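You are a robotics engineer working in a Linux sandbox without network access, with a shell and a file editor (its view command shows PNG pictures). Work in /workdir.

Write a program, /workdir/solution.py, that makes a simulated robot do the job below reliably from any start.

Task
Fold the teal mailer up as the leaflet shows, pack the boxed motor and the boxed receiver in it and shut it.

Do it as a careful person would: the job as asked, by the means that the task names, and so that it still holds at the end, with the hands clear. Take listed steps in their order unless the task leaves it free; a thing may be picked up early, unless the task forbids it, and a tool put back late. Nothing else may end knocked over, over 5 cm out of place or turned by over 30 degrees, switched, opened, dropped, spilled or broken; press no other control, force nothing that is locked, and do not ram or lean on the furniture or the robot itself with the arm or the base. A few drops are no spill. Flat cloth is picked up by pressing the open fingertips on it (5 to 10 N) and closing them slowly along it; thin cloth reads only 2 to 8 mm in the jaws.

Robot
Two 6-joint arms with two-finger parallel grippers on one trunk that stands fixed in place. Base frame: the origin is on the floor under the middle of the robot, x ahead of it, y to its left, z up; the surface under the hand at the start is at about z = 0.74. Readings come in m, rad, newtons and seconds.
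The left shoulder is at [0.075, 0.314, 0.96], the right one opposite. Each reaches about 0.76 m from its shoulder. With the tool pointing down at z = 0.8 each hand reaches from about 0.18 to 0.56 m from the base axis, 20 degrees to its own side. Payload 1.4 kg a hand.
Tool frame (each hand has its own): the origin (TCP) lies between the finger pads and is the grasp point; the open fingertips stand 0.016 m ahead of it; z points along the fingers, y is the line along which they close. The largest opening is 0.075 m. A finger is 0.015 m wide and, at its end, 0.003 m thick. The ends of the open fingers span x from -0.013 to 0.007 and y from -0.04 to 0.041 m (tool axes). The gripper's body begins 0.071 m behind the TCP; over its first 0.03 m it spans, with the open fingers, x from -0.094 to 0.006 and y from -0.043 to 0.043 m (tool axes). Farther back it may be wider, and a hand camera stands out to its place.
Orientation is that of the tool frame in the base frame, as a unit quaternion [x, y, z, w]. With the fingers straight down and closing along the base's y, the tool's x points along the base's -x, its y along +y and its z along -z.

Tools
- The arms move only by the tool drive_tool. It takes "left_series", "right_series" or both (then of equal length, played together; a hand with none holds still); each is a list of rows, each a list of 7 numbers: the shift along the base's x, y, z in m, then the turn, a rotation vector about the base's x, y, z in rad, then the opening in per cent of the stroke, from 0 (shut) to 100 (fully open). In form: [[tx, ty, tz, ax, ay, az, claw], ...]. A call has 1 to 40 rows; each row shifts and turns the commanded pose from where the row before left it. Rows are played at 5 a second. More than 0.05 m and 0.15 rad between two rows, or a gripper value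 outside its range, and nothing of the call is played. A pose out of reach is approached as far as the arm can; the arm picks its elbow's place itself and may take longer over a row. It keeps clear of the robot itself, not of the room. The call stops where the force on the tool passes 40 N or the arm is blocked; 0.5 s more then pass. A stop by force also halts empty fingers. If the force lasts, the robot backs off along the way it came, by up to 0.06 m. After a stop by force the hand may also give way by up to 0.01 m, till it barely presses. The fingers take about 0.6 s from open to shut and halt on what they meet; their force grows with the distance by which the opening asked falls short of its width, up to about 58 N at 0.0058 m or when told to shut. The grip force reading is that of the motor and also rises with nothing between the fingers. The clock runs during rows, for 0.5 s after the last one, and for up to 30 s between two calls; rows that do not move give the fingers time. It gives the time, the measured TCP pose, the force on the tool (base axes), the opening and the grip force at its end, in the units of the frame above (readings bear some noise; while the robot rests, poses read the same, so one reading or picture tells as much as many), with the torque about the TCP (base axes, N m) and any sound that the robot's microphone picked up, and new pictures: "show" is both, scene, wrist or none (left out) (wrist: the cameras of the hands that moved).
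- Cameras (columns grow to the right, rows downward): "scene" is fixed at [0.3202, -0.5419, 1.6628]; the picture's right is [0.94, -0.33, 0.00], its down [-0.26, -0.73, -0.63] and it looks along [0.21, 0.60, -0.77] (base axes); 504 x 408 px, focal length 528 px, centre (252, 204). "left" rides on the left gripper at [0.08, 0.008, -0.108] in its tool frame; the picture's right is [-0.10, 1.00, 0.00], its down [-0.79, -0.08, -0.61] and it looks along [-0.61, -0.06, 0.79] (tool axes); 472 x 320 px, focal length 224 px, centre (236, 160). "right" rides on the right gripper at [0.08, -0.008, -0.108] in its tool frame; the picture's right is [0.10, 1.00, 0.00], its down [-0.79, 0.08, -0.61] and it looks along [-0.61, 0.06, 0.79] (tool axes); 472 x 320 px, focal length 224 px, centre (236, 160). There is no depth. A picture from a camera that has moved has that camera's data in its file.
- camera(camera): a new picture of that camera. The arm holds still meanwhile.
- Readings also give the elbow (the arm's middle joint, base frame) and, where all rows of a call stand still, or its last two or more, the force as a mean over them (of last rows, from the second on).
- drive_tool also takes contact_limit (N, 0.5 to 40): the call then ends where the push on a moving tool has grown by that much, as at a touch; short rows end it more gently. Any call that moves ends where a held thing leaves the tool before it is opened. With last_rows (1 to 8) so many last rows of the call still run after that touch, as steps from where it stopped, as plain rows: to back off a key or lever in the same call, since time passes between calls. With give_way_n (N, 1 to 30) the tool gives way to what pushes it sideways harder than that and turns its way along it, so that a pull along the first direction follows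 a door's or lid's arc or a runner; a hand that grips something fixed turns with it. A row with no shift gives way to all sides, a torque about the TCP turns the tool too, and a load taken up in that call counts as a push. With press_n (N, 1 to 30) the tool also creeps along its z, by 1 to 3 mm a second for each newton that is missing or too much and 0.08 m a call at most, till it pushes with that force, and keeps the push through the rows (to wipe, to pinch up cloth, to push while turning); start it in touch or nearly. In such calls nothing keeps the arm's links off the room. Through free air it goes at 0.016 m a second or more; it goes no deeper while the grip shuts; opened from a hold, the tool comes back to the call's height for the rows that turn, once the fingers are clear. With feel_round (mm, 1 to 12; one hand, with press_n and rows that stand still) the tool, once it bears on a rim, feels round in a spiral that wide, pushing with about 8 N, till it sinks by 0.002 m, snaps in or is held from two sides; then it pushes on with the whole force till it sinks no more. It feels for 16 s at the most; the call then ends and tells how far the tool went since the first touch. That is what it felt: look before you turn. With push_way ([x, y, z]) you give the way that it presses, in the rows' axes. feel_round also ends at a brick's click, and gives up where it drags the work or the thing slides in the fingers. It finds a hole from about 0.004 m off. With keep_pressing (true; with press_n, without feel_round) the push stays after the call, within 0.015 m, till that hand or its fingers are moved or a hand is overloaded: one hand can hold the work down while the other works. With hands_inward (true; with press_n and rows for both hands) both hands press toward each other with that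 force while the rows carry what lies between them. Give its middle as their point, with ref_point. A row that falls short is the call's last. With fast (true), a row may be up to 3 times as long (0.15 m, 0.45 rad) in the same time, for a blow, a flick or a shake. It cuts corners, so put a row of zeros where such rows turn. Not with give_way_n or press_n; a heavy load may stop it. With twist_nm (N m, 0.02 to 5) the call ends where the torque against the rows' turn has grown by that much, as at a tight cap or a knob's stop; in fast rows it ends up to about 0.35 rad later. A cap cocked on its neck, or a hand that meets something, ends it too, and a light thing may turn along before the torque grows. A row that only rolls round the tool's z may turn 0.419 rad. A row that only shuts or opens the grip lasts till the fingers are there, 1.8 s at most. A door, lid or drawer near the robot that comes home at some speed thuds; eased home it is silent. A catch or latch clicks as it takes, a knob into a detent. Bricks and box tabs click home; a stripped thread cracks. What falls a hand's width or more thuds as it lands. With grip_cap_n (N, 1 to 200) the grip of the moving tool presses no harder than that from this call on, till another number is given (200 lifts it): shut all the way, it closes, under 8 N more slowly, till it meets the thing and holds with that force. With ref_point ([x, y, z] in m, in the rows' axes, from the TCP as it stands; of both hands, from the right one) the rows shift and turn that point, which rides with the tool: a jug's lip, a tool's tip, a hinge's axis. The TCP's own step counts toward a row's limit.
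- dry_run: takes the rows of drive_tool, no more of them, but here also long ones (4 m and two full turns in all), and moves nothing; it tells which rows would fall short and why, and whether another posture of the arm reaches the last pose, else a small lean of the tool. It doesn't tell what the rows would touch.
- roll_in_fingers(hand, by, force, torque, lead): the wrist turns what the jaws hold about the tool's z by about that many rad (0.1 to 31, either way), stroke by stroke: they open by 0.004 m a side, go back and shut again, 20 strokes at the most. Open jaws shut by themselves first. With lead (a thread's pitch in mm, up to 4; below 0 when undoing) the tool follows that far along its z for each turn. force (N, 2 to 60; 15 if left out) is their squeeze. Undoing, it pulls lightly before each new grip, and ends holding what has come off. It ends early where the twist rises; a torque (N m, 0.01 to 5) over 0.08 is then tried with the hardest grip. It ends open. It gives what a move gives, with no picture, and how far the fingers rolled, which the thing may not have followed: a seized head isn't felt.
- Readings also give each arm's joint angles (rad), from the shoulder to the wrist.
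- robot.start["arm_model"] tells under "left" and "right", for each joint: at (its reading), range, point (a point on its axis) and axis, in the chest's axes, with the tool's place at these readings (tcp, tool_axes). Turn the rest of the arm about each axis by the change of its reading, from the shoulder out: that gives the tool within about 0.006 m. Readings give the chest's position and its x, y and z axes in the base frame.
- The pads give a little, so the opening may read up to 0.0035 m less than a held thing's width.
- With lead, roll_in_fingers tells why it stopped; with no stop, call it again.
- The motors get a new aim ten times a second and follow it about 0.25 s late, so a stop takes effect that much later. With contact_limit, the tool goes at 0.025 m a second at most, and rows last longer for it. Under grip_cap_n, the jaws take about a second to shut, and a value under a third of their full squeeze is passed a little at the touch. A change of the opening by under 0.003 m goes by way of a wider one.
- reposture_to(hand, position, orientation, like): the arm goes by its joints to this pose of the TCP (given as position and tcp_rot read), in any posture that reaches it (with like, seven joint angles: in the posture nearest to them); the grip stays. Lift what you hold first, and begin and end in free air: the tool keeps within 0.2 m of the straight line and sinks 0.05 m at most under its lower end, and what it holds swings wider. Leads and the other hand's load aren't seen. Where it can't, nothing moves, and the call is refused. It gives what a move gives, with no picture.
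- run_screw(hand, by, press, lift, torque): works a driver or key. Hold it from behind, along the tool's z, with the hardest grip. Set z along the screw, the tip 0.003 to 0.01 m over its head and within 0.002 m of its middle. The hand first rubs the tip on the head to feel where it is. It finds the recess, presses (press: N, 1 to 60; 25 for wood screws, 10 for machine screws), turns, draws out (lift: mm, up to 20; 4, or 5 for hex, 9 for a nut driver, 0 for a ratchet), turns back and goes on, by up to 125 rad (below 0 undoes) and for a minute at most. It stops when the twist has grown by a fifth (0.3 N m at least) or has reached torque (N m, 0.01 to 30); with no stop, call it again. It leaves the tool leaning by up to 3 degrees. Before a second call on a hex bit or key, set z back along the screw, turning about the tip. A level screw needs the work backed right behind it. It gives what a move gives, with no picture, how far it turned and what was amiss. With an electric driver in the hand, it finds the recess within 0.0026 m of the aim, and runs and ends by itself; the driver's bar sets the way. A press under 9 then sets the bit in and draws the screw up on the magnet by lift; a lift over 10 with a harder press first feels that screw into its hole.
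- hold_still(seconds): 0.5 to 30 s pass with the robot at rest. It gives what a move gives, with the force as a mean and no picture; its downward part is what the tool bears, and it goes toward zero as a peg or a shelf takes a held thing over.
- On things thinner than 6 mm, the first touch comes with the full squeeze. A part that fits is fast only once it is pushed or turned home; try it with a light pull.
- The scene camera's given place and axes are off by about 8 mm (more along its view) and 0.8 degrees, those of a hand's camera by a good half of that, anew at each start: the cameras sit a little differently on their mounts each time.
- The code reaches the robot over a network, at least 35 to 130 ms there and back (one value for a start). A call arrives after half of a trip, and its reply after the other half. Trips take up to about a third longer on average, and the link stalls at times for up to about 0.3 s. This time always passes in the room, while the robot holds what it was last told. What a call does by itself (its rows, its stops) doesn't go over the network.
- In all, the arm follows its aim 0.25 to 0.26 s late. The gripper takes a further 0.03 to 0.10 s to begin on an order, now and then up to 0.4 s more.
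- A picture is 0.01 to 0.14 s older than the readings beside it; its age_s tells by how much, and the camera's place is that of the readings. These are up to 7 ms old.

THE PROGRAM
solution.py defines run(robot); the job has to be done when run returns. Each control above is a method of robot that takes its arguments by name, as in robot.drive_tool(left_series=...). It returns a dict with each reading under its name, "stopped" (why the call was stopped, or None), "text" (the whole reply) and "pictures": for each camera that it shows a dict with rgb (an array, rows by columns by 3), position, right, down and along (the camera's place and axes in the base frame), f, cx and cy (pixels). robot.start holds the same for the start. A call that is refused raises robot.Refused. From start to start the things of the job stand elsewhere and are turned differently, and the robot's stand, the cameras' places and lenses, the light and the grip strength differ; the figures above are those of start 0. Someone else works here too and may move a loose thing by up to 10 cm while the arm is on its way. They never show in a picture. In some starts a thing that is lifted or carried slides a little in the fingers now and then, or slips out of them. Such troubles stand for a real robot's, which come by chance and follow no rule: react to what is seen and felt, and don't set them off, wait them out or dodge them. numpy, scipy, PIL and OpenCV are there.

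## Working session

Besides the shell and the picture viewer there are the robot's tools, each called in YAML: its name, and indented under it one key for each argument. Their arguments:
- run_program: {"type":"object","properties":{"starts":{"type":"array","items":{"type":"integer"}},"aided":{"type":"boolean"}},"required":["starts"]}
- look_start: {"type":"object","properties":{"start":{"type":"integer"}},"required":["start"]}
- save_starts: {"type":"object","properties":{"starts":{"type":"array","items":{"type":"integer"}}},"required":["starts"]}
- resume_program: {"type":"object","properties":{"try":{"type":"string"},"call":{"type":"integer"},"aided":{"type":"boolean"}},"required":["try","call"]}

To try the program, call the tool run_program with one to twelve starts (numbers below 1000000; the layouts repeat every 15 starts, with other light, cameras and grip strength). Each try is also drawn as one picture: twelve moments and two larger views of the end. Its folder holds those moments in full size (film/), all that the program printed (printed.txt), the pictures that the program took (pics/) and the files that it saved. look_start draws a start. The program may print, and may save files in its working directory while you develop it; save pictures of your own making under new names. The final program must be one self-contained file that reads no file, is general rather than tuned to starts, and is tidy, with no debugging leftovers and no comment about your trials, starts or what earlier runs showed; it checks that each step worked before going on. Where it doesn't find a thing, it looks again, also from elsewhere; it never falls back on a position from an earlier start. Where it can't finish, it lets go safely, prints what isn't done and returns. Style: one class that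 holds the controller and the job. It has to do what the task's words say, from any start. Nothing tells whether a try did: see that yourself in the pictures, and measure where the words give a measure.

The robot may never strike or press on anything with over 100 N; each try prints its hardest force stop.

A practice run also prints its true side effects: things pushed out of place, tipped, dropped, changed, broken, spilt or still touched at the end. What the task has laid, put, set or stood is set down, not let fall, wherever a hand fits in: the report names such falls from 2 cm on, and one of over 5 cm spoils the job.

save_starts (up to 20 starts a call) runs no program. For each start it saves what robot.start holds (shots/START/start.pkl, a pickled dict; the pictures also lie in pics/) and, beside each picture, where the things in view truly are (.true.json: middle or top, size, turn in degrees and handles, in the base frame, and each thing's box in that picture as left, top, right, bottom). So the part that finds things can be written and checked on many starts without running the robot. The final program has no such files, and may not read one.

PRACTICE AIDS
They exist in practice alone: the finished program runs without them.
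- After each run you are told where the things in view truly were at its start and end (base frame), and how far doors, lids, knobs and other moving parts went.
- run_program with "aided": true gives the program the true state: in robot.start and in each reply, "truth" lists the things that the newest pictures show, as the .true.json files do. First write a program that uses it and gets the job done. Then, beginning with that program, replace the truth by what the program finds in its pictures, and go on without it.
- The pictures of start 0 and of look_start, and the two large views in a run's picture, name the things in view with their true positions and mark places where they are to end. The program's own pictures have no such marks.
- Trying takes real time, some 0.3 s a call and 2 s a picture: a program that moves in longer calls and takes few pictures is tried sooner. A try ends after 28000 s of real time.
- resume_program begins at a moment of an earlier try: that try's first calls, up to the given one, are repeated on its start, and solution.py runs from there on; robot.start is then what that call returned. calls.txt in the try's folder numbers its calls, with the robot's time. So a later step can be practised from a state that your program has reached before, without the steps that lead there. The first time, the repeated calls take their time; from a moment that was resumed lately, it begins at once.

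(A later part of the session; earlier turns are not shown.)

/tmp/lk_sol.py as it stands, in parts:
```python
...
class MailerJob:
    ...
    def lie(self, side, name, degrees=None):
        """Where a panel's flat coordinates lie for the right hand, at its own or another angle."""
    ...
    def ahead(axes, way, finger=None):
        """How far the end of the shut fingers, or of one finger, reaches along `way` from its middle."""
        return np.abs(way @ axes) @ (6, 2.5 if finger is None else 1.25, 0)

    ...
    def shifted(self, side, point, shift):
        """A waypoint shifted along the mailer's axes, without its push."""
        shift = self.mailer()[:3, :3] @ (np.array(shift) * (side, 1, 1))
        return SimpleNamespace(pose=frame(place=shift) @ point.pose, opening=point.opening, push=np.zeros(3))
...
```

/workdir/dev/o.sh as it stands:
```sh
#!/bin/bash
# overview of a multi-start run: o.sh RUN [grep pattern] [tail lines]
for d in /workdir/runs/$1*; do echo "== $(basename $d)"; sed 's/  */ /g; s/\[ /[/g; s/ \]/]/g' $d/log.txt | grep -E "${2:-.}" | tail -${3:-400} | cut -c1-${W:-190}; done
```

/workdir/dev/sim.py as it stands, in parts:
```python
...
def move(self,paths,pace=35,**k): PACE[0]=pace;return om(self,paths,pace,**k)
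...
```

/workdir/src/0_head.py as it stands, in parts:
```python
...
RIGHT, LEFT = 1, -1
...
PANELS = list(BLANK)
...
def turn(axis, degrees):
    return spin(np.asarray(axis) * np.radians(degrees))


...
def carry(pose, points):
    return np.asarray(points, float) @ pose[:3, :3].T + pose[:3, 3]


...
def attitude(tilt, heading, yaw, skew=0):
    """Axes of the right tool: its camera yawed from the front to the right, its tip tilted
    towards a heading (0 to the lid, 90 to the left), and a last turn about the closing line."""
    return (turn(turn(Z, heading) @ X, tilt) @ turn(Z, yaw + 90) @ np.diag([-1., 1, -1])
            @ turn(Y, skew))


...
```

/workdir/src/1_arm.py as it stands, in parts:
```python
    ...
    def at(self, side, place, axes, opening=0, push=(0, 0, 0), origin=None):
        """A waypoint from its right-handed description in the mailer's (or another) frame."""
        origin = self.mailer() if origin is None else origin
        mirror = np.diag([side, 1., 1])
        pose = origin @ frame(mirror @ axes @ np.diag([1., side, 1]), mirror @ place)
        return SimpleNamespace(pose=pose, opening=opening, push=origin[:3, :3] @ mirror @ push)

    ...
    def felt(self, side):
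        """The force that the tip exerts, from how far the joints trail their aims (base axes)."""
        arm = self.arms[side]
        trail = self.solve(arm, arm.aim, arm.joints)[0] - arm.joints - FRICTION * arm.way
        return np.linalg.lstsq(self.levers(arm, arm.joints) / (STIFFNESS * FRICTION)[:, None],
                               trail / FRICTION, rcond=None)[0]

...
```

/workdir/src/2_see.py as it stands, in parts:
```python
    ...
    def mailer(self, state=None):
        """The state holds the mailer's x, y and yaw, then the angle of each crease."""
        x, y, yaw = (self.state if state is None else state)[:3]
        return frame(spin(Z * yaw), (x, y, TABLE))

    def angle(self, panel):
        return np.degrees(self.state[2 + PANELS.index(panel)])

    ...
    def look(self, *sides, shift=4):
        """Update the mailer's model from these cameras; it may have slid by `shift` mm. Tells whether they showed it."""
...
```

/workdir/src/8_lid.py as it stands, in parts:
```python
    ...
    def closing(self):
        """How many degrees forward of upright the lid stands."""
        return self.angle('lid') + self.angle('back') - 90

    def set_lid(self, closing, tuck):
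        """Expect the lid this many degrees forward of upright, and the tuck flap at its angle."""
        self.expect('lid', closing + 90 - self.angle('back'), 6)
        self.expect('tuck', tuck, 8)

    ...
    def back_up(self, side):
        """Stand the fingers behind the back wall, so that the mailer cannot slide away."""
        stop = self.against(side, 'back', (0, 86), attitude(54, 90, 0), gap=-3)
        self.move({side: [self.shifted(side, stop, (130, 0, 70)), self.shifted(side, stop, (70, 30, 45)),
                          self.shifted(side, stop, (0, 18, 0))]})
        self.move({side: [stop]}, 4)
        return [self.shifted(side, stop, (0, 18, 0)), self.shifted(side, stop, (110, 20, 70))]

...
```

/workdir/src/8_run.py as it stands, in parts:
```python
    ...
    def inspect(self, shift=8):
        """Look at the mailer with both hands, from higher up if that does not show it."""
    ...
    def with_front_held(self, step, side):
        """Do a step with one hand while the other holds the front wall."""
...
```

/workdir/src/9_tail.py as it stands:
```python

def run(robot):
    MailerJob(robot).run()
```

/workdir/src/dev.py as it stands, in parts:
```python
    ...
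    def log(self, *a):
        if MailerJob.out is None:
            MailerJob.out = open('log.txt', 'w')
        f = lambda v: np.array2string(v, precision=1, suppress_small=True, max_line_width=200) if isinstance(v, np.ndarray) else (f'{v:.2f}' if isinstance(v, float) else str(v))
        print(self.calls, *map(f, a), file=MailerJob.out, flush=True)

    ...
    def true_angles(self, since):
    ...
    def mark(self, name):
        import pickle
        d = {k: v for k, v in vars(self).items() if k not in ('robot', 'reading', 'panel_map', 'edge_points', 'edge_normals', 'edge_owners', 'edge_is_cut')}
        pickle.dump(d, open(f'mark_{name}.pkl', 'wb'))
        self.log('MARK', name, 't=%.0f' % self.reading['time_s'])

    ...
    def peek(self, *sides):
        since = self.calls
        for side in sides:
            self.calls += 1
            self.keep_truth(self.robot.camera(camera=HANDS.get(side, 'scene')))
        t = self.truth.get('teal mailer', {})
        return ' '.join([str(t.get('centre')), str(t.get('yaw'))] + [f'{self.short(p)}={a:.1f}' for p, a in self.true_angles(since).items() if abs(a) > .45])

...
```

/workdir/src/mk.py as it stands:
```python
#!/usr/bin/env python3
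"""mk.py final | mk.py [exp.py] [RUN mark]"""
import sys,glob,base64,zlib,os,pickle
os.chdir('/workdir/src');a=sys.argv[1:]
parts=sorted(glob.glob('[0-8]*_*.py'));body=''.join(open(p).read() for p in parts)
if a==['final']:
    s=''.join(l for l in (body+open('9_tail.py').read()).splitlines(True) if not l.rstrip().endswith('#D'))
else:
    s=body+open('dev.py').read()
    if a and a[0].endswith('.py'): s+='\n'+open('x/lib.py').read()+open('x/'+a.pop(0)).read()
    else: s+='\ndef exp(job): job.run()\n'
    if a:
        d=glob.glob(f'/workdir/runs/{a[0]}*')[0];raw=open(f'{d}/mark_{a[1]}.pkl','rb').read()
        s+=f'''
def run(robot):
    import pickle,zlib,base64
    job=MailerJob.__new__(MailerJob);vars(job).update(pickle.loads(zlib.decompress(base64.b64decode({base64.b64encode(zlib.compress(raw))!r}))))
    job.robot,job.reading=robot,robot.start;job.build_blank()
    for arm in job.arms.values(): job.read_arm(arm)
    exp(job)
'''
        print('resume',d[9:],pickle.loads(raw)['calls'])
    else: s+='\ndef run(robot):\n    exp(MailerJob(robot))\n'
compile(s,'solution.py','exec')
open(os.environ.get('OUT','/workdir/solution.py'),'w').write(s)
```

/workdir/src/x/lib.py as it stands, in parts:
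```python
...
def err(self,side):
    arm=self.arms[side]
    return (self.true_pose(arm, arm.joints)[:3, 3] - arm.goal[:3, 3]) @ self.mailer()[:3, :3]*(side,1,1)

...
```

```bash
cd /workdir; cat src/x/lib.py; ls src/x; cat dev/v.py; W=260 dev/o.sh 097_start19 . 45
```

```text
def put(j,S,o,t,i):
    j.note(S,'outer',o);j.note(S,'top',t);j.note(S,'inner',i)

def err(self,side):
    arm=self.arms[side]
    return (self.true_pose(arm, arm.joints)[:3, 3] - arm.goal[:3, 3]) @ self.mailer()[:3, :3]*(side,1,1)

def curl(self, side, y=-21, axes=attitude(9.5,90,-12,-24), opening=45, f=3):
    lower = axes[:, 1] * -np.sign(axes[2, 1]) * (opening / 2 + 1.25)
    offset = X * self.ahead(axes, X, 1) + Z * self.ahead(axes, Z, 1) - lower
    def go(pace, *steps):
        path = []
        for angles, gap, rise, inward, up in steps:
            put(self,side,*angles)
            path.append(self.at(side, carry(self.lie(side,'inner'), (200,y,0)) + offset + gap * X + rise * Z, axes, opening, up * Z - inward * X))
        self.move({side: path}, pace)
        return err(self,side)
    F=(0,0,0)
    for k in range(5):
        go(35, (F, 12, 35, 0, 0), (F, 7, 6, 0, 0))
        self.look(side)
        go(4, (F, 7, 0, 0, 0), (F, 7, 0, 0, -3))
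        go(3, (F, 0, 0, 2.5, -3), (F, 0, 0, 4.8, -2.5))
        go(4, (F, 0, 0, f, -1), (F, 0, 0, f, 0),((3,1,1),0,0,f,.3),((6,6,6),0,0,f,.3),((10,10,9),0,0,f,0),((16,12,11),0,0,f,-.4))
        self.log(self.peek(-side))
        go(5,((25,11,10),0,0,2.6,-.7),((36,9,8),0,0,2,-.8))
        self.log(self.peek(-side))
        go(10,((22,3,3),0,0,1,0),((17,0,0),5,0,0,0),((17,0,0),20,15,0,0))
        self.look(side)
        if self.true_angles(0)['outer',side]+self.true_angles(0)['top',side]>7: break

def twist(j,S,y=-12,depth=40,skew=-20):
    def wp(o,t,i,opening=0,back=0,push=(0,0,0),lift=0):
        put(j,S,o,t,i);E=carry(j.lie(S,'inner'),(200,y,1.5));phi=max(42,o+t+i)
        A=attitude(90-phi,90,0,skew);along=turn(Y,-phi)@X;up=turn(Y,-phi)@Z
        tip=E-(depth-back)*along+up*lift
        return j.at(S,tip,A,opening,push)
    G=(30,6,6);w=26
    def under(opening,dy):
        return j.shifted(S,wp(8,1,1,opening,depth-21,lift=opening/2-1.5),(0,dy-y,0))
    p=j.shifted(S,under(72,5),(80,0,30));put(j,S,0,0,0)
    j.move({S:[p]});j.look(S)
    j.move({-S:[j.at(-S,(40,30,110),attitude(25,55,60))]})
    release=j.tip_up(-S,28,j.angle('back')-5)
    j.move({S:[j.shifted(S,under(72,5),(30,0,2)),under(72,5)]},12);j.log('under',j.peek(S))
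    j.move({-S:release},12);j.log('released',j.peek(S))
    j.move({S:[under(w,dy) for w,dy in ((62,5),(52,3),(42,-2),(32,-6))]},12);j.log('lowered',j.peek(S))
    H=attitude(40,85,10);arc=lambda a:carry(np.linalg.inv(j.mailer())@j.tipped(44.5,-a),(28,-6,9))
    j.move({-S:[j.at(-S,(60,10,110),attitude(35,80,10)),j.at(-S,arc(30)-H[:,2]*35,H)]})
    j.move({-S:[j.at(-S,arc(a),H) for a in (30,20,10,0)]+[j.at(-S,(28,-6,6),H,push=-16*Z)]},6);j.log('pinned',j.peek(-S))
    j.move({S:[wp(18,4,4,w,depth-22,lift=10),wp(*G,w,depth-24,lift=9),wp(*G,w,lift=6),wp(*G,10),wp(*G,0),wp(*G,0)]},5);j.log('pinched',j.peek(-S));assert j.arms[S].width>1
    C=lambda o,c,p:-c*turn(Y,-o)@X+p*turn(Y,-o)@Z
    j.move({S:[wp(35,14,13,push=C(35,5,0)),wp(40,35,12,push=C(40,4,.3))]},6);j.log('top',j.peek(-S))
    j.move({S:[wp(25,70,9,push=C(25,1,0)),wp(3,97,8,push=C(3,0,-1))]},8);j.log('top',j.peek(-S))
    j.move({S:[wp(0,55,2,push=(0,0,-2))]},12)
    j.move({S:[wp(0,45,14,push=(5,0,-20)),wp(0,5,60,push=(4,0,-21))]},6);j.log('pressed',j.peek(-S))
    j.move({S:[wp(0,3,75,push=(0,0,-18)),wp(0,3,90,push=(0,0,-16))]},8);j.log('twisted',j.peek(-S))
    j.move({S:[wp(0,40,55)]+[wp(o,(106-o)/2,(106-o)/2,push=C(o,0,o/40)) for o in (20,40,60,80,100)]},12);j.log('outer',j.peek(-S))
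    j.move({S:[wp(75,14,14),wp(50,25,25),wp(50,25,25,30),wp(50,25,25,30),wp(50,25,25,30,depth+10)]},12)
    put(j,S,48,25,25)

def P(p,tag):
    p.peek=tag;return p

def fork(j,S,o,T,b=30,gap=0,y=0,opening=None,down=0):
    put(j,S,o,T/2,T/2)
    I,O=j.lie(S,'inner'),j.lie(S,'outer')
    tilt=min(np.interp(o+T,(40,110),(48,55)),180-o-T/2)
    A=attitude(tilt,90,0,-np.interp(o+T,(100,200),(20,30)))
    U=carry(I,(147.1+b,y,-gap-np.interp(o+T,(100,150,200),(6,3,0))))
    c=turn(Y,tilt)@X
    span=(carry(O,(100,0,0))-U)@O[:3,2]/(c@O[:3,2]) if T>=90 else 49
    push=-O[:3,0]*58/(b*np.sin(np.radians(T))+4)*np.interp(T,(50,65,100,140),(0,1,1,.2))
    push=push*(T<150)+O[:3,2]*np.interp(o,(55,80),(0,1.5))*(T>150)-down*Z
    return j.at(S,U+c*span/2,A,span-np.interp(T,(100,150),(0,1.5)) if opening is None else opening,push)

def roll(j,S):
    o0,t0,i0=[j.angle((n,S)) for n in ('outer','top','inner')];f=partial(fork,j,S);p=f(o0,t0+i0,gap=4)
    j.move({S:[j.shifted(S,p,(45,0,35)),j.shifted(S,p,(20,0,0))]});j.move({S:[p]},6)
    j.steer(S,[f(60,62),P(f(66,80),80),P(f(62,100),100),f(60,120)])
    for o,T in ((58,140),(58,160),(58,180)): j.move({S:[f(o,T,26)]},6);j.log(T,j.peek(-S))
    for o in (58,75,92): j.move({S:[f(o,180,24,opening=6)]},6);j.log(o,j.peek(-S))
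    j.move({S:[f(90,180,24,opening=20)]*3},6);j.log('open',j.peek(-S))
    j.move({S:[j.here(S,opening=40)]*3+[j.here(S,(0,0,70),40)]},10);j.log('free',j.peek(-S,S));put(j,S,85,90,90)
a.py
b.py
dragsim.py
lib.py
restsim.py
#!/usr/bin/env python3
# v.py RUN scale cols glob[:crop]...  (looks in the run folder and its pics)
import sys,glob
from PIL import Image,ImageDraw
d=sorted(glob.glob('/workdir/runs/'+sys.argv[1]+'*'))[0];sc=float(sys.argv[2]);c=int(sys.argv[3]);ims=[]
for n in sys.argv[4:]:
    n,*crop=n.split(':')
    for f in sorted(glob.glob(f'{d}/{n}*.jpg')) or sorted(glob.glob(f'{d}/pics/{n}*.png')) or sorted(glob.glob(f'{d}/{n}*.png')):
        im=Image.open(f).convert('RGB');k=2 if f.endswith('jpg') else 1
        if crop: im=im.crop([int(v)*k for v in crop[0].split(',')])
        s=sc*472/im.width;im=im.resize((int(im.width*s),int(im.height*s)),Image.LANCZOS)
        ImageDraw.Draw(im).text((3,3),f.split('/')[-1][:-4],fill=(255,0,255));ims.append(im)
W=max(i.width for i in ims);rows=[ims[i:i+c] for i in range(0,len(ims),c)]
M=Image.new('RGB',(W*c,sum(max(i.height for i in r) for r in rows)));y=0
for r in rows:
    for k,i in enumerate(r): M.paste(i,(k*W,y))
    y+=max(i.height for i in r)
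M.save('/workdir/pics/a.png')
== 097_start19
462 LOOK [1] 0.85/142 [415.7 4.7] -87.4 d [0.6 0.3] front=80(80) back=82(79) lid=-20 Rfe=97~7 Rbe=74(89) Rw=92(92) Ro=90(89) Rt=99~4(87) Ri=91~5(92) Lfe=92~3(89) Lbe=83(89) Lo=90(89) Lt=87~4(87) Li=92~4(92)
469 LOOK [1, -1] 0.65/369 [414.7 4.4] -87.5 d [-1. -0.3] front=80 back=82 lid=-20 Rfe=98~7(89) Rbe=74(89) Rw=93(92) Ro=90(89) Rt=98~4(87) Ri=91~5(92) Lfe=92~3(89) Lbe=83~3(89) Lo=90(89) Lt=87~4(87) Li=92~4(92)
469 TRY fold the right wing in 0 margin 6.5
473 LOOK [-1] 0.59/150 [414.4 2.7] -87.9 d [-0.3 -1.7] front=79(80) back=82(79) lid=-19 Rfe=98~7(89) Rbe=74(89) Rw=93(92) Ro=90(89) Rt=98~4(87) Ri=92~5(92) Lfe=92~3(89) Lbe=83~3 Lo=90(89) Lt=87~4(87) Li=92~4(92)
478 wing 3 [0.427, -0.004, 0.742] -91.0 front=80.2 back=79.4 lid=-24.1 tuck=-1.2 Rfe=89.2 Rbe=89.2 Ro=89.4 Rt=86.9 Lfe=89.2 Lbe=89.2 Lw=154.8 Lo=89.4 Lt=87.0 Li=92.3
482 LOOK [-1] 0.76/128 [417.6 0.6] -89.0 d [3.3 -2.1] front=79(80) back=82(79) lid=-18(-16) Rfe=98~7(89) Rbe=74 Rw=93(92) Ro=90(89) Rt=98~4(87) Ri=92~5 Lfe=92~3(89) Lbe=83~3(89) Lw=89(90) Lo=90(89) Lt=87~4(87) Li=92~4(92)
489 LOOK [1, -1] 0.67/366 [417.9 0.5] -89.1 d [0.3 -0.1] front=79 back=82 lid=-18(-16) Rfe=99~7(89) Rbe=75(89) Rw=93(92) Ro=90(89) Rt=98~4(87) Ri=91~5(92) Lfe=92~3(89) Lbe=83~3(89) Lw=89(90) Lo=90(89) Lt=86~4(87) Li=92~4(92)
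489 TRY fold the left wing in 0 margin 3.0
489 MARK wings t=1069
493 LOOK [-1] 0.59/166 [416.2 -2.3] -89.8 d [-1.7 -2.7] front=78~3(80) back=82(79) lid=-18(-16) Rfe=99~7(89) Rbe=75(89) Rw=94(91) Ro=90(89) Rt=98~4(87) Ri=91~5(92) Lfe=92~3(89) Lbe=83~3 Lw=89 Lo=90 Lt=87~4(87) Li=92~5(92)
496 tuck pinched 5.70 [0.426, -0.003, 0.741] -90.0 front=79.1 back=79.3 lid=-20.3 tuck=25.6 Rfe=89.2 Rbe=89.2 Rw=91.4 Ro=89.3 Rt=86.6 Ri=92.7 Lfe=89.2 Lw=89.5
503 tuck most [0.424, -0.002, 0.741] -91.0 back=79.3 lid=-8.9 tuck=85.7 Rw=91.4 Ro=89.4 Rt=83.8 Lfe=89.2 Lbe=89.2 Lw=89.5 Lo=89.3 Lt=86.4 Li=92.8
511 LOOK [1, -1] 0.46/355 [413.1 2.7] -89.2 d [-3.1 4.9] front=78 back=81 lid=14 tuck=50 Rfe=99~6(89) Rbe=75(89) Rw=94(91) Ro=90(89) Rt=98~4(84) Ri=92~5(96) Lfe=92~3(89) Lbe=83~3(89) Lw=89(89) Lo=90(89) Lt=87~4(86) Li=92~5(93)
515 LOOK [1, -1, 0] 0.77/451 [411.9 3.4] -89.2 d [-4.3 5.7] front=77 back=78 lid=19 tuck=50~8(49) Rfe=98~7(89) Rbe=74~3 Rw=92(91) Ro=92(89) Rt=96~4(84) Ri=94~5(96) Lfe=93~7(89) Lbe=82~5(89) Lw=90(89) Lo=92(89) Lt=86~8(86) Li=92~8(93)
515 TRY fold the tuck flap 0 margin 15.0
515 MARK s7 t=1163
518 LOOK [1] 0.87/198 [411.9 4.8] -89.1 d [-0. 1.4] front=78(79) back=79(79) lid=18(14) tuck=50~8 Rfe=97~7 Rbe=74(89) Rw=92(91) Ro=92 Rt=96~4(84) Ri=94~5(96) Lfe=93~7 Lbe=82~5(89) Lw=89(89) Lo=91(89) Lt=85~8(86) Li=92~8(93)
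521 A [0.42, -0.002, 0.742] -90.0 front=79.1 back=79.5 lid=43.1 tuck=65.6 Rbe=89.2 Rw=91.4 Rt=83.8 Ri=95.5 Lfe=89.2 Lw=89.4 Lo=89.3 Lt=86.3
523 B [0.421, -0.002, 0.741] -90.0 front=79.1 back=79.5 lid=74.0 tuck=73.7 Rfe=89.2 Rbe=89.2 Rw=91.4 Rt=83.8 Ri=95.5 Lw=89.4 Lo=89.3 Lt=86.3
525 C [0.43, 0.005, 0.741] -89.0 front=79.1 back=79.1 lid=74.4 tuck=73.6 Rfe=89.2 Rbe=89.2 Rw=91.4 Rt=83.7 Ri=95.5 Lw=89.4 Lo=89.3 Lt=86.3
527 D [0.43, 0.005, 0.741] -89.0 front=79.0 back=79.0 lid=75.1 tuck=71.8 Rfe=89.2 Rbe=89.2 Rw=91.4 Rt=83.7 Ri=95.5 Lw=89.4 Lo=89.3 Lt=86.3
532 E [0.429, 0.004, 0.741] -89.0 front=79.0 back=79.1 lid=89.8 tuck=39.6 Rfe=89.2 Rbe=89.2 Rw=91.6 Ro=89.4 Rt=83.7 Ri=95.5 Lw=89.4 Lt=86.2
535 F [0.424, 0.002, 0.741] -89.0 front=79.1 back=79.1 lid=80.5 tuck=41.8 Rfe=89.2 Rbe=89.2 Rw=91.5 Rt=83.7 Ri=95.5 Lw=89.4 Lo=89.3 Lt=86.2
540 LOOK [1, -1] 0.59/374 [414.6 3.6] -88.5 d [2.7 -1.2] front=78 back=80 lid=54 tuck=45 Rfe=98~6(89) Rbe=74(89) Rw=92(92) Ro=92(89) Rt=97~4(84) Ri=93~5(96) Lfe=93~7(89) Lbe=82~5(89) Lw=90(89) Lo=91(89) Lt=85~8(86) Li=92~8(93)
540 TRY shut the lid 0 margin -31.6
543 LOOK [1] 0.70/165 [413.9 6.4] -88.4 d [-0.7 2.7] front=78(79) back=80(79) lid=54(54) tuck=45 Rfe=98~6 Rbe=74(89) Rw=92(92) Ro=92 Rt=97~4(84) Ri=93~5(96) Lfe=93~7 Lbe=82~5(89) Lw=90(89) Lo=91(89) Lt=85~8(86) Li=92~8(93)
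546 A [0.421, 0.001, 0.741] -89.0 front=79.1 back=79.1 lid=72.1 tuck=55.2 Rfe=89.2 Rbe=89.2 Rw=91.4 Rt=83.7 Lbe=89.2 Lw=89.4 Lo=89.3 Lt=86.1
548 B [0.423, 0.0, 0.741] -88.0 front=79.1 back=79.1 lid=78.4 tuck=65.8 Rfe=89.2 Rw=91.4 Rt=83.7 Ri=95.5 Lbe=89.2 Lw=89.4 Lo=89.3 Lt=86.1
550 C [0.43, 0.004, 0.741] -88.0 front=79.1 back=79.1 lid=80.9 tuck=61.3 Rfe=89.2 Rbe=89.2 Rw=91.4 Rt=83.7 Ri=95.5 Lbe=89.2 Lw=89.3 Lt=86.1
552 D [0.43, 0.004, 0.741] -88.0 front=79.1 back=79.1 lid=85.4 tuck=51.5 Rfe=89.2 Rbe=89.2 Rw=91.4 Rt=83.7 Ri=95.5 Lbe=89.2 Lw=89.3 Lt=86.1
557 E [0.428, 0.004, 0.741] -88.0 front=79.1 back=79.1 lid=89.8 tuck=39.7 Rfe=89.2 Rbe=89.2 Rw=91.5 Ro=89.4 Rt=83.7 Ri=95.5 Lbe=89.2 Lw=89.3 Lt=86.1
560 F [0.426, 0.003, 0.741] -88.0 front=79.1 back=79.1 lid=81.3 tuck=43.0 Rfe=89.2 Rbe=89.2 Rw=91.5 Rt=83.7 Ri=95.6 Lbe=89.2 Lw=89.3 Lt=86.0
565 LOOK [1, -1] 0.59/387 [416.2 6.3] -87.4 d [2.3 -0.1] front=78 back=81 lid=53 tuck=45 Rfe=97~5(89) Rbe=74(89) Rw=92(92) Ro=92(89) Rt=97~4(84) Ri=93~5(96) Lfe=93~7(89) Lbe=83~5(89) Lw=90(89) Lo=91(89) Lt=84~8(86) Li=92~8(93)
565 TRY shut the lid 1 margin -32.1
568 LOOK [1] 0.63/180 [415.2 8.3] -87.1 d [-1. 2.1] front=78(79) back=81(79) lid=53(54) tuck=46 Rfe=97~5 Rbe=73(89) Rw=92(92) Ro=92 Rt=98~4(84) Ri=93~5(96) Lfe=93~7 Lbe=83~5(89) Lw=90(89) Lo=91(89) Lt=84~8(86) Li=92~8(93)
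571 A [0.423, 0.003, 0.741] -88.0 front=79.2 back=79.1 lid=70.2 tuck=56.1 Rfe=89.2 Rbe=89.2 Rw=91.4 Rt=83.6 Lbe=89.2 Lw=89.3 Lo=89.3 Lt=86.0
573 B [0.424, 0.002, 0.741] -87.0 front=79.2 back=79.1 lid=77.0 tuck=68.3 Rfe=89.2 Rw=91.4 Rt=83.6 Ri=95.6 Lbe=89.2 Lw=89.3 Lo=89.3 Lt=86.0
575 C [0.431, 0.006, 0.741] -88.0 front=79.2 back=79.0 lid=80.8 tuck=61.5 Rfe=89.2 Rbe=89.2 Rw=91.4 Rt=83.6 Ri=95.6 Lbe=89.2 Lw=89.3 Lt=86.0
577 D [0.431, 0.006, 0.741] -88.0 front=79.2 back=79.0 lid=85.2 tuck=52.2 Rfe=89.2 Rbe=89.2 Rw=91.4 Rt=83.6 Ri=95.6 Lbe=89.2 Lw=89.3 Lt=86.0
582 E [0.43, 0.006, 0.741] -88.0 front=79.2 back=79.1 lid=89.8 tuck=39.6 Rfe=89.2 Rw=91.4 Ro=89.4 Rt=83.6 Ri=95.6 Lbe=89.2 Lw=89.3 Lt=86.0
585 F [0.428, 0.005, 0.741] -88.0 front=79.2 back=79.1 lid=81.3 tuck=42.8 Rfe=89.2 Rbe=89.2 Rw=91.5 Rt=83.6 Ri=95.6 Lbe=89.2 Lw=89.3 Lt=85.9
590 LOOK [1, -1] 0.61/394 [417.6 8.9] -86.8 d [2.3 0.5] front=78 back=81 lid=53 tuck=45(45) Rfe=97~5(89) Rbe=73(89) Rw=92(92) Ro=92(89) Rt=98~4(84) Ri=93~5(96) Lfe=94~7(89) Lbe=83~5(89) Lw=90(89) Lo=92(89) Lt=84~8(86) Li=92~8(93)
590 TRY shut the lid 2 margin -31.9
590 FAILED shut shut the lid 
603 END [0.427, 0.005, 0.741] -88.0 tuck=44.9 Rfe=89.2 Rbe=89.2 Rw=91.5 Ro=89.4 Rt=83.6 Ri=95.6 Lfe=89.2 Lbe=89.2 Lw=89.3 Lo=89.3 Lt=85.9 Li=93.3
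```

```bash
cd /workdir; ls runs/097_start19* | head -20; ls runs/097_start19*/pics | tail -42 | tr '\n' ' '; sed -n 516,526p runs/097_start19*/calls.txt | cut -c1-300; for s in 20 24; do W=150 dev/o.sh 097_start$s '^[0-9]+ (A|B|C|D|E|F|tuck most) ' 8; done; cat dev/sim.py | head -60
```

```text
calls.txt
film
film.png
log.txt
look_159.pkl
look_166.pkl
look_171.pkl
look_178.pkl
look_188.pkl
look_202.pkl
look_217.pkl
look_228.pkl
look_239.pkl
look_246.pkl
look_252.pkl
look_263.pkl
look_270.pkl
look_276.pkl
look_290.pkl
look_294.pkl
597_right.json 597_right.png 600_right.json 600_right.png 602_right.json 602_right.png 604_right.json 604_right.png 606_right.json 606_right.png 611_right.json 611_right.png 615_right.json 615_right.png 619_right.json 619_right.png 620_left.json 620_left.png 623_right.json 623_right.png 626_right.json 626_right.png 628_right.json 628_right.png 630_right.json 630_right.png 632_right.json 632_right.png 637_right.json 637_right.png 640_right.json 640_right.png 645_right.json 645_right.png 646_left.json 646_left.png 657_right.json 657_right.png 658_left.json 658_left.png 659_scene.json 659_scene.png 516 1197.3 s drive_tool
517 1198.9 s drive_tool
518 1199.0 s camera
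519 1207.5 s drive_tool
520 1210.9 s drive_tool
521 1211.0 s camera
522 1214.1 s drive_tool
523 1214.2 s camera
524 1216.4 s drive_tool
525 1216.5 s camera
526 1217.7 s drive_tool
== 097_start20
576 E [0.397, 0.002, 0.741] -90.0 front=79.6 back=79.6 lid=96.3 tuck=15.1 Rfe=89.2 Rw=94.1 Ro=89.4 Rt=86.6 Ri=92.6 Lbe=89.2 Lw=93.1 Lt=84.5 Li=94.7
579 F [0.397, 0.002, 0.741] -90.0 front=79.6 back=79.6 lid=80.6 tuck=34.3 Rfe=89.2 Rw=94.1 Rt=86.6 Ri=92.7 Lbe=89.2 Lw=93.0 Lo=89.4 Lt=84.5 Li=94.8
594 A [0.394, 0.002, 0.741] -89.0 front=79.7 back=79.6 lid=81.1 tuck=40.9 Rfe=89.2 Rbe=89.2 Rw=94.1 Rt=86.6 Ri=92.7 Lw=93.0 Lo=89.4 Lt=84.5
596 B [0.396, 0.001, 0.741] -89.0 front=79.7 back=79.6 lid=87.8 tuck=40.9 Rfe=89.2 Rw=94.1 Ro=89.4 Rt=86.5 Ri=92.7 Lw=93.0 Lo=89.4 Lt=84.5
598 C [0.4, 0.005, 0.741] -89.0 front=79.3 back=79.1 lid=95.5 tuck=20.2 Rfe=89.2 Rw=94.1 Ro=89.3 Rt=86.5 Ri=92.7 Lw=93.0 Lo=89.4 Lt=84.5
600 D [0.401, 0.005, 0.742] -89.0 front=79.3 back=79.1 lid=95.5 tuck=20.0 Rfe=89.2 Rw=94.1 Ro=89.3 Rt=86.5 Ri=92.7 Lw=93.0 Lo=89.4 Lt=84.5
605 E [0.4, 0.006, 0.746] -89.0 front=79.1 back=79.3 lid=96.8 tuck=14.0 Rfe=89.2 Rbe=89.2 Rw=94.1 Ro=89.3 Rt=86.5 Ri=92.8 Lw=93.0 Lt=84.4
608 F [0.393, 0.006, 0.741] -90.0 front=79.0 back=79.9 lid=83.3 tuck=33.3 Rfe=89.2 Rbe=89.2 Rw=94.1 Ro=89.4 Rt=86.5 Ri=92.8 Lw=93.0 Lt=84.4
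== 097_start24
484 tuck most [0.408, 0.001, 0.742] -88.0 back=79.6 lid=0.6 tuck=77.2 Rfe=89.2 Rw=87.7 Rt=87.5 Lfe=89.2 Lbe=89.2 Lw=89.0 Lo=89.4 Lt=85.6 Li=93.6
498 A [0.397, 0.0, 0.741] -85.0 front=79.7 back=79.9 lid=46.4 tuck=51.3 Rbe=89.2 Rw=87.7 Ri=91.9 Lfe=89.2 Lbe=89.2 Lw=88.9 Lo=89.4 Lt=85.5 Li=93.7
500 B [0.398, 0.001, 0.741] -85.0 front=79.7 back=79.9 lid=77.1 tuck=65.6 Rfe=89.2 Rw=88.3 Rt=87.3 Ri=91.9 Lbe=89.2 Lw=88.9 Lo=89.4 Lt=85.5 Li=93.7
502 C [0.405, 0.005, 0.741] -86.0 front=79.7 back=79.9 lid=83.9 tuck=54.6 Rfe=89.2 Rw=88.5 Rt=87.3 Ri=91.9 Lbe=89.2 Lw=88.9 Lo=89.4 Lt=85.5 Li=93.7
504 D [0.405, 0.005, 0.742] -86.0 front=79.7 back=79.9 lid=86.5 tuck=47.9 Rfe=89.2 Rw=88.5 Rt=87.3 Ri=91.9 Lbe=89.2 Lw=88.9 Lo=89.4 Lt=85.5 Li=93.7
509 E [0.401, 0.004, 0.741] -85.0 front=79.7 back=80.0 lid=92.7 tuck=28.0 Rfe=89.2 Rw=88.7 Ro=89.3 Rt=87.3 Ri=92.0 Lbe=89.2 Lw=88.9 Lt=85.5 Li=93.7
512 F [0.399, 0.003, 0.741] -86.0 front=79.7 back=80.4 lid=77.9 tuck=40.2 Rfe=89.2 Rw=88.3 Rt=87.3 Ri=92.0 Lbe=89.2 Lw=88.9 Lo=89.4 Lt=85.5 Li=93.7
#!/usr/bin/env python3
"""dry-run solution.py offline on a fake robot that goes where it is told (finds unreachable poses and crashes)"""
import sys,os,pickle,glob,numpy as np,runpy,traceback
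from scipy.spatial.transform import Rotation
os.makedirs('/tmp/sim',exist_ok=True);os.chdir('/tmp/sim')
G=runpy.run_path('/workdir/solution.py');MJ=G['MailerJob']
st=pickle.load(open('/workdir/shots/3/start.pkl','rb'))
class Rb:
    start=st;t=0;Refused=KeyError
    def reposture_to(s,**k): return dict(st,stopped=None,text='',time_s=s.t)
    def drive_tool(s,**k):
        s.t+=.2*max(len(v) for n,v in k.items() if n.endswith('series'))+.7
        return dict(st,stopped=None,text='',time_s=s.t)
    def hold_still(s,**k): return dict(st,stopped=None,text='',time_s=s.t)
def read_arm(self,arm):
    if not hasattr(arm,'wanted'): return old(self,arm)
    arm.joints=arm.wanted;arm.read=self.chain(arm,arm.joints)[0];arm.width=max(arm.opening,2.5)
old=MJ.read_arm;MJ.read_arm=read_arm
MJ.true_angles=lambda s,k:{p:99 for p in G['PANELS']}
MJ.peek=lambda s,*a:'';MJ.look=lambda s,*a,**k:True;MJ.mark=lambda s,n:None
def trace(self,paths):
    for a in self.arms.values():
        if not hasattr(a,'rows'): a.rows=[(a.wanted,self.solve(a,a.aim,a.wanted)[0],a.opening)]
    rows=[a.rows if a.side in paths else a.rows[-1:] for a in self.arms.values()]
    n=max(map(len,rows));g=[];m=[]
    for i in sorted({*range(0,n,2),n-1}):
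        r=[x[min(i,len(x)-1)] for x in rows]
        for a,x in zip(self.arms.values(),r): a.width=x[2]
        g.append([self.gap([x[k] for x in r]) for k in (0,1)]+[i])
    g=np.array(g);w=[]
    for a,rr in zip(self.arms.values(),rows):
        if a.side in paths:
            q=np.array([x[k] for x in rr for k in (0,1)]);mg=np.minimum(q-a.limits[:,0],np.minimum(a.limits[:,1],[9,9,2.75,9,9,9])-q).min(0)
            if mg.min()<.12: w.append(f'{a.name[0]}J{mg.argmin()+1} {mg.min():.2f}')
    for k,nm in enumerate(('GAP','AIMGAP')):
        if g[:,k].min()<(12,22)[k]: w.append(f'{nm} {g[:,k].min():.0f}@{g[g[:,k].argmin(),2]:.0f}/{n}')
    if PACE[0]>=12 or os.environ.get('C'):
        import cv2
        if not DT: DT.extend(cv2.distanceTransform(np.uint8(self.panel_map!=i+1),cv2.DIST_L2,5)/2 for i in range(len(G['PANELS'])))
        F=np.linalg.inv(self.panel_frames(self.state)[0])
        for a,rr in zip(self.arms.values(),rows):
            if a.side not in paths: continue
            best={}
            for i,x in enumerate(rr):
                c=self.cloud(x[2]);c=c[c[:,2]<-10];P=G['carry'](self.true_pose(a,x[0]),c)
                v=P[:,2].min()-740
                if v<best.get('table',(3,))[0]: best['table']=(v,i,0)
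                for k,f in enumerate(F):
                    L=G['carry'](f,P);cell=np.clip((L[:,:2]+(210,110))*2,0,(839,719));ex=np.linalg.norm(cell/2-(210,110)-L[:,:2],axis=1);cell=cell.astype(int)
                    d=np.hypot(DT[k][cell[:,1],cell[:,0]]+ex,L[:,2]-1.5)-1.5;need=np.minimum(-c[:,2]*.12,10);j=(d-need).argmin();nm=self.short(G['PANELS'][k])
                    if d[j]-need[j]<0 and d[j]<best.get(nm,(99,))[0]: best[nm]=(d[j],i,-c[j,2])
            w+=[f'{a.name[0]}:{k}{v[0]:.0f}@{v[1]}/{len(rr)}s{v[2]:.0f}' for k,v in best.items()]
    for a,rr in zip(self.arms.values(),rows):
        if a.side in paths:
            B=[self.body(a,x[k]) for x in rr[::2]+rr[-1:] for k in (0,1)]
            r=min(min(np.hypot(*b[0][:,:2].T).min(),np.hypot(*b[1][:,:2].T).min()-36) for b in B)
            if r<float(os.environ.get('R',192)): w.append(f'{a.name[0]}BODY {r:.0f} J3 {max(x[1][2] for x in rr):.2f}')
    for a in self.arms.values(): a.width=max(a.opening,2.5)
    if os.environ.get('V'): print(self.calls,g.round().tolist())
    if w: print(self.calls,[f'{f.name}:{f.lineno}' for f in traceback.extract_stack()[-6:-3] if 'solution' in f.filename],*w)
```

```bash
cd /workdir; python3 dev/v.py 097_start19 1.0 3 597_r 600_r 602_r 604_r 606_r 611_r
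```

```text
(no output)
```

View /workdir/pics/a.png

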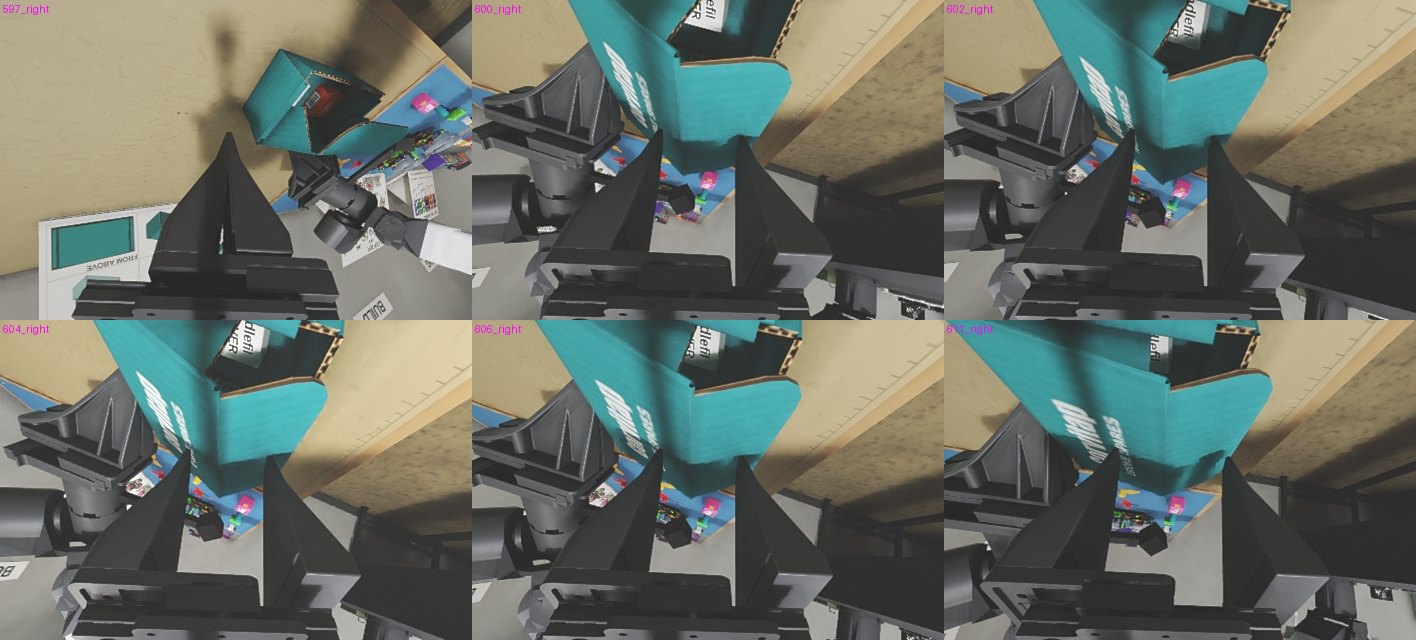

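```bash
cd /workdir/src; cat > x/a.py <<'E'
def info(j, side, tag, opening, tilt):
    s=j.peek(side).split()
    t=j.true_angles(0)
    keep=j.state.copy()
    for p in ('back','lid','tuck'): j.state[2+PANELS.index(p)]=np.radians(t[p])
    tip=j.tip(side);c=turn(X,tilt)@Y*(opening/2+1.25)
    f=carry(np.linalg.inv(j.lie(side,'tuck')),tip-c)-(0,187.1,0);r=carry(np.linalg.inv(j.lie(side,'lid')),tip+c)-(0,187.1,0)
    j.state=keep
    j.log(tag,*s[:4],'c=%.0f t=%.0f'%(t['lid']+t['back']-90,t['tuck']),'front',f,'rear',r,'e',err(j,side),'F',j.felt(side)@j.mailer()[:3,:3])

def exp(j):
    j.inspect()
    j.with_front_held(j.fold_tuck, LEFT)
    j.mark('tuck')
    back=j.back_up(LEFT);j.look(RIGHT,shift=3)
    side=RIGHT;self=j
    def on_tuck(closing, tuck, tilt, force=0, lift=0):
        self.set_lid(closing, tuck)
        axes, flap = attitude(tilt, 0, 90, -33), self.lie(side, 'tuck')
        front = carry(flap, (0, 227, -self.ahead(axes, flap[:3, 2], 1)))
        return self.at(side, front + turn(X, tilt) @ Y * 24.7 + lift * Z, axes, 47, force * (flap[:3, 2] - .3 * Z))
    start = self.closing(), self.angle('tuck')
    self.move({side: [self.shifted(side, on_tuck(*start, 14), (40, 0, 40)), on_tuck(*start, 14, lift=12)]}, 25)
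    info(j,side,start,47,14)
    for st in [(*start,14,.3),(19,58,14,.8),(30,66,14,1.2),(36,74,15,1.5),(42,82,16,1.8),(45,88,17,2.1),(48,93,18,2.3),(50,97,19,2.4)]:
        self.move({side:[on_tuck(*st)]},5);info(j,side,np.array(st),47,st[2])
E
./mk.py a.py 097_start19 wings
```

```text
resume runs/097_start19 489
```

resume_program:
  try: "runs/097_start19"
  call: 489
  aided: true

```text
start 19: the program crashed; ended at 1116 s after 11 calls; force stops 2, the hardest at 44 N; side effects: ts post0 tipped; ts post0 was pushed out of place; picture: runs/098_start19/film.png
truly, at the start (base frame, m): teal mailer middle [0.492, -0.094, 0.741], turned -33.0 degrees; boxed motor middle [0.445, 0.208, 0.75], turned -13.0 degrees; teal mailer inside top [0.494, -0.091, 0.743], turned -33.0 degrees; boxed receiver middle [0.5, -0.455, 0.748], turned -90.0 degrees; red thumb nut middle [0.366, -0.553, 0.747], turned -90.0 degrees; red thumb nut middle [0.366, -0.605, 0.747], turned -90.0 degrees; teal mailer left inner wall middle [0.346, 0.002, 0.741], turned to -0.0 degrees (shut 90.0, open 0.0); teal mailer left wall top middle [0.372, -0.015, 0.741], turned to -0.0 degrees (shut 90.0, open 0.0); guard post middle [0.44, -0.565, 0.784], turned -90.0 degrees; guard post middle [0.44, -0.61, 0.784], turned -90.0 degrees; brass spacer block middle [0.366, -0.685, 0.746], turned -87.0 degrees; guard post middle [0.44, -0.655, 0.784], turned -90.0 degrees; teal mailer left outer wall middle [0.398, -0.032, 0.741], turned to -0.0 degrees (shut 90.0, open 0.0); teal mailer left back ear middle [0.449, 0.02, 0.741], turned to 0.0 degrees (shut 90.0, open 0.0); teal mailer left lid wing middle [0.494, 0.077, 0.741], turned to 0.0 degrees (shut 90.0, open 0.0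); teal mailer left front ear middle [0.37, -0.099, 0.741], turned to -0.0 degrees (shut 90.0, open 0.0)
truly, at the end (base frame, m): boxed receiver middle [0.502, -0.456, 0.748], turned -88.0 degrees; teal mailer right inner wall middle [0.505, -0.189, 0.783], turned to 0.6 degrees (shut 90.0, open 0.0); teal mailer right wall top middle [0.503, -0.159, 0.776], turned to 0.4 degrees (shut 90.0, open 0.0); teal mailer right outer wall middle [0.501, -0.128, 0.77], turned to 14.1 degrees (shut 90.0, open 0.0); teal mailer left outer wall middle [0.519, 0.089, 0.778], turned to 35.9 degrees (shut 90.0, open 0.0); teal mailer front wall middle [0.475, -0.015, 0.812], turned to 80.5 degrees (shut 90.0, open 0.0); teal mailer right back ear middle [0.561, -0.117, 0.756], turned to 29.1 degrees (shut 90.0, open 0.0); teal mailer right lid wing middle [0.634, -0.117, 0.75], turned to -1.4 degrees (shut 90.0, open 0.0); teal mailer back wall middle [0.57, -0.021, 0.748], turned to 43.3 degrees (shut 90.0, open 0.0); yellow push-on propeller middle [0.498, 0.358, 0.748], turned -39.0 degrees; yellow push-on propeller middle [0.624, 0.362, 0.748], turned -8.0 degrees; red thumb nut middle [0.366, -0.553, 0.747], turned -90.0 degrees; teal mailer lid middle [0.64, -0.025, 0.75], turned to -18.3 degrees (shut 90.0, open 0.0); guard post middle [0.469, -0.562, 0.755], turned -80.0 degrees; pink drone battery middle [0.37, 0.37, 0.753], turned -93.0 degrees; guard post middle [0.44, -0.61, 0.784], turned -90.0 degrees
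truly, parts that move: teal mailer left inner wall turns from 90 (shut) to 0 (open) degrees: -0 at the start, -0 to 6.1 on the way, 0.5 at the end; teal mailer left wall top turns from 90 (shut) to 0 (open) degrees: -0 at the start, -0 to 6.9 on the way, 0.3 at the end; teal mailer left outer wall turns from 90 (shut) to 0 (open) degrees: -0 at the start, -0 to 90.4 on the way, 35.9 at the end; teal mailer left back ear turns from 90 (shut) to 0 (open) degrees: 0 at the start, 0 to 165.8 on the way, 95.4 at the end; teal mailer left lid wing turns from 90 (shut) to 0 (open) degrees: 0 at the start, 0 to 0 on the way, 0 at the end; teal mailer left front ear turns from 90 (shut) to 0 (open) degrees: -0 at the start, -0.6 to 168.7 on the way, 92.3 at the end; teal mailer front wall turns from 90 (shut) to 0 (open) degrees: 0 at the start, 0 to 134.5 on the way, 80.5 at the end; teal mailer right front ear turns from 90 (shut) to 0 (open) degrees: -0 at the start, -0.5 to 145 on the way, 85.9 at the end
Traceback (most recent call last):
  File "solution.py", line 2131, in run
    exp(job)
    ~~~^^^^^
  File "solution.py", line 2110, in exp
    j.inspect()
    ~~~~~~~~~^^
  File "solution.py", line 1730, in inspect
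    raise Failed('the mailer is not as it should be')
<run_path>.Failed: the mailer is not as it should be
```

```bash
cd /workdir/src; ls ../runs/094*/ | grep mark; ./mk.py a.py 094 wings
```

```text
mark_packed.pkl
mark_shut.pkl
mark_tuck.pkl
mark_wings.pkl
resume runs/094_start11 370
```

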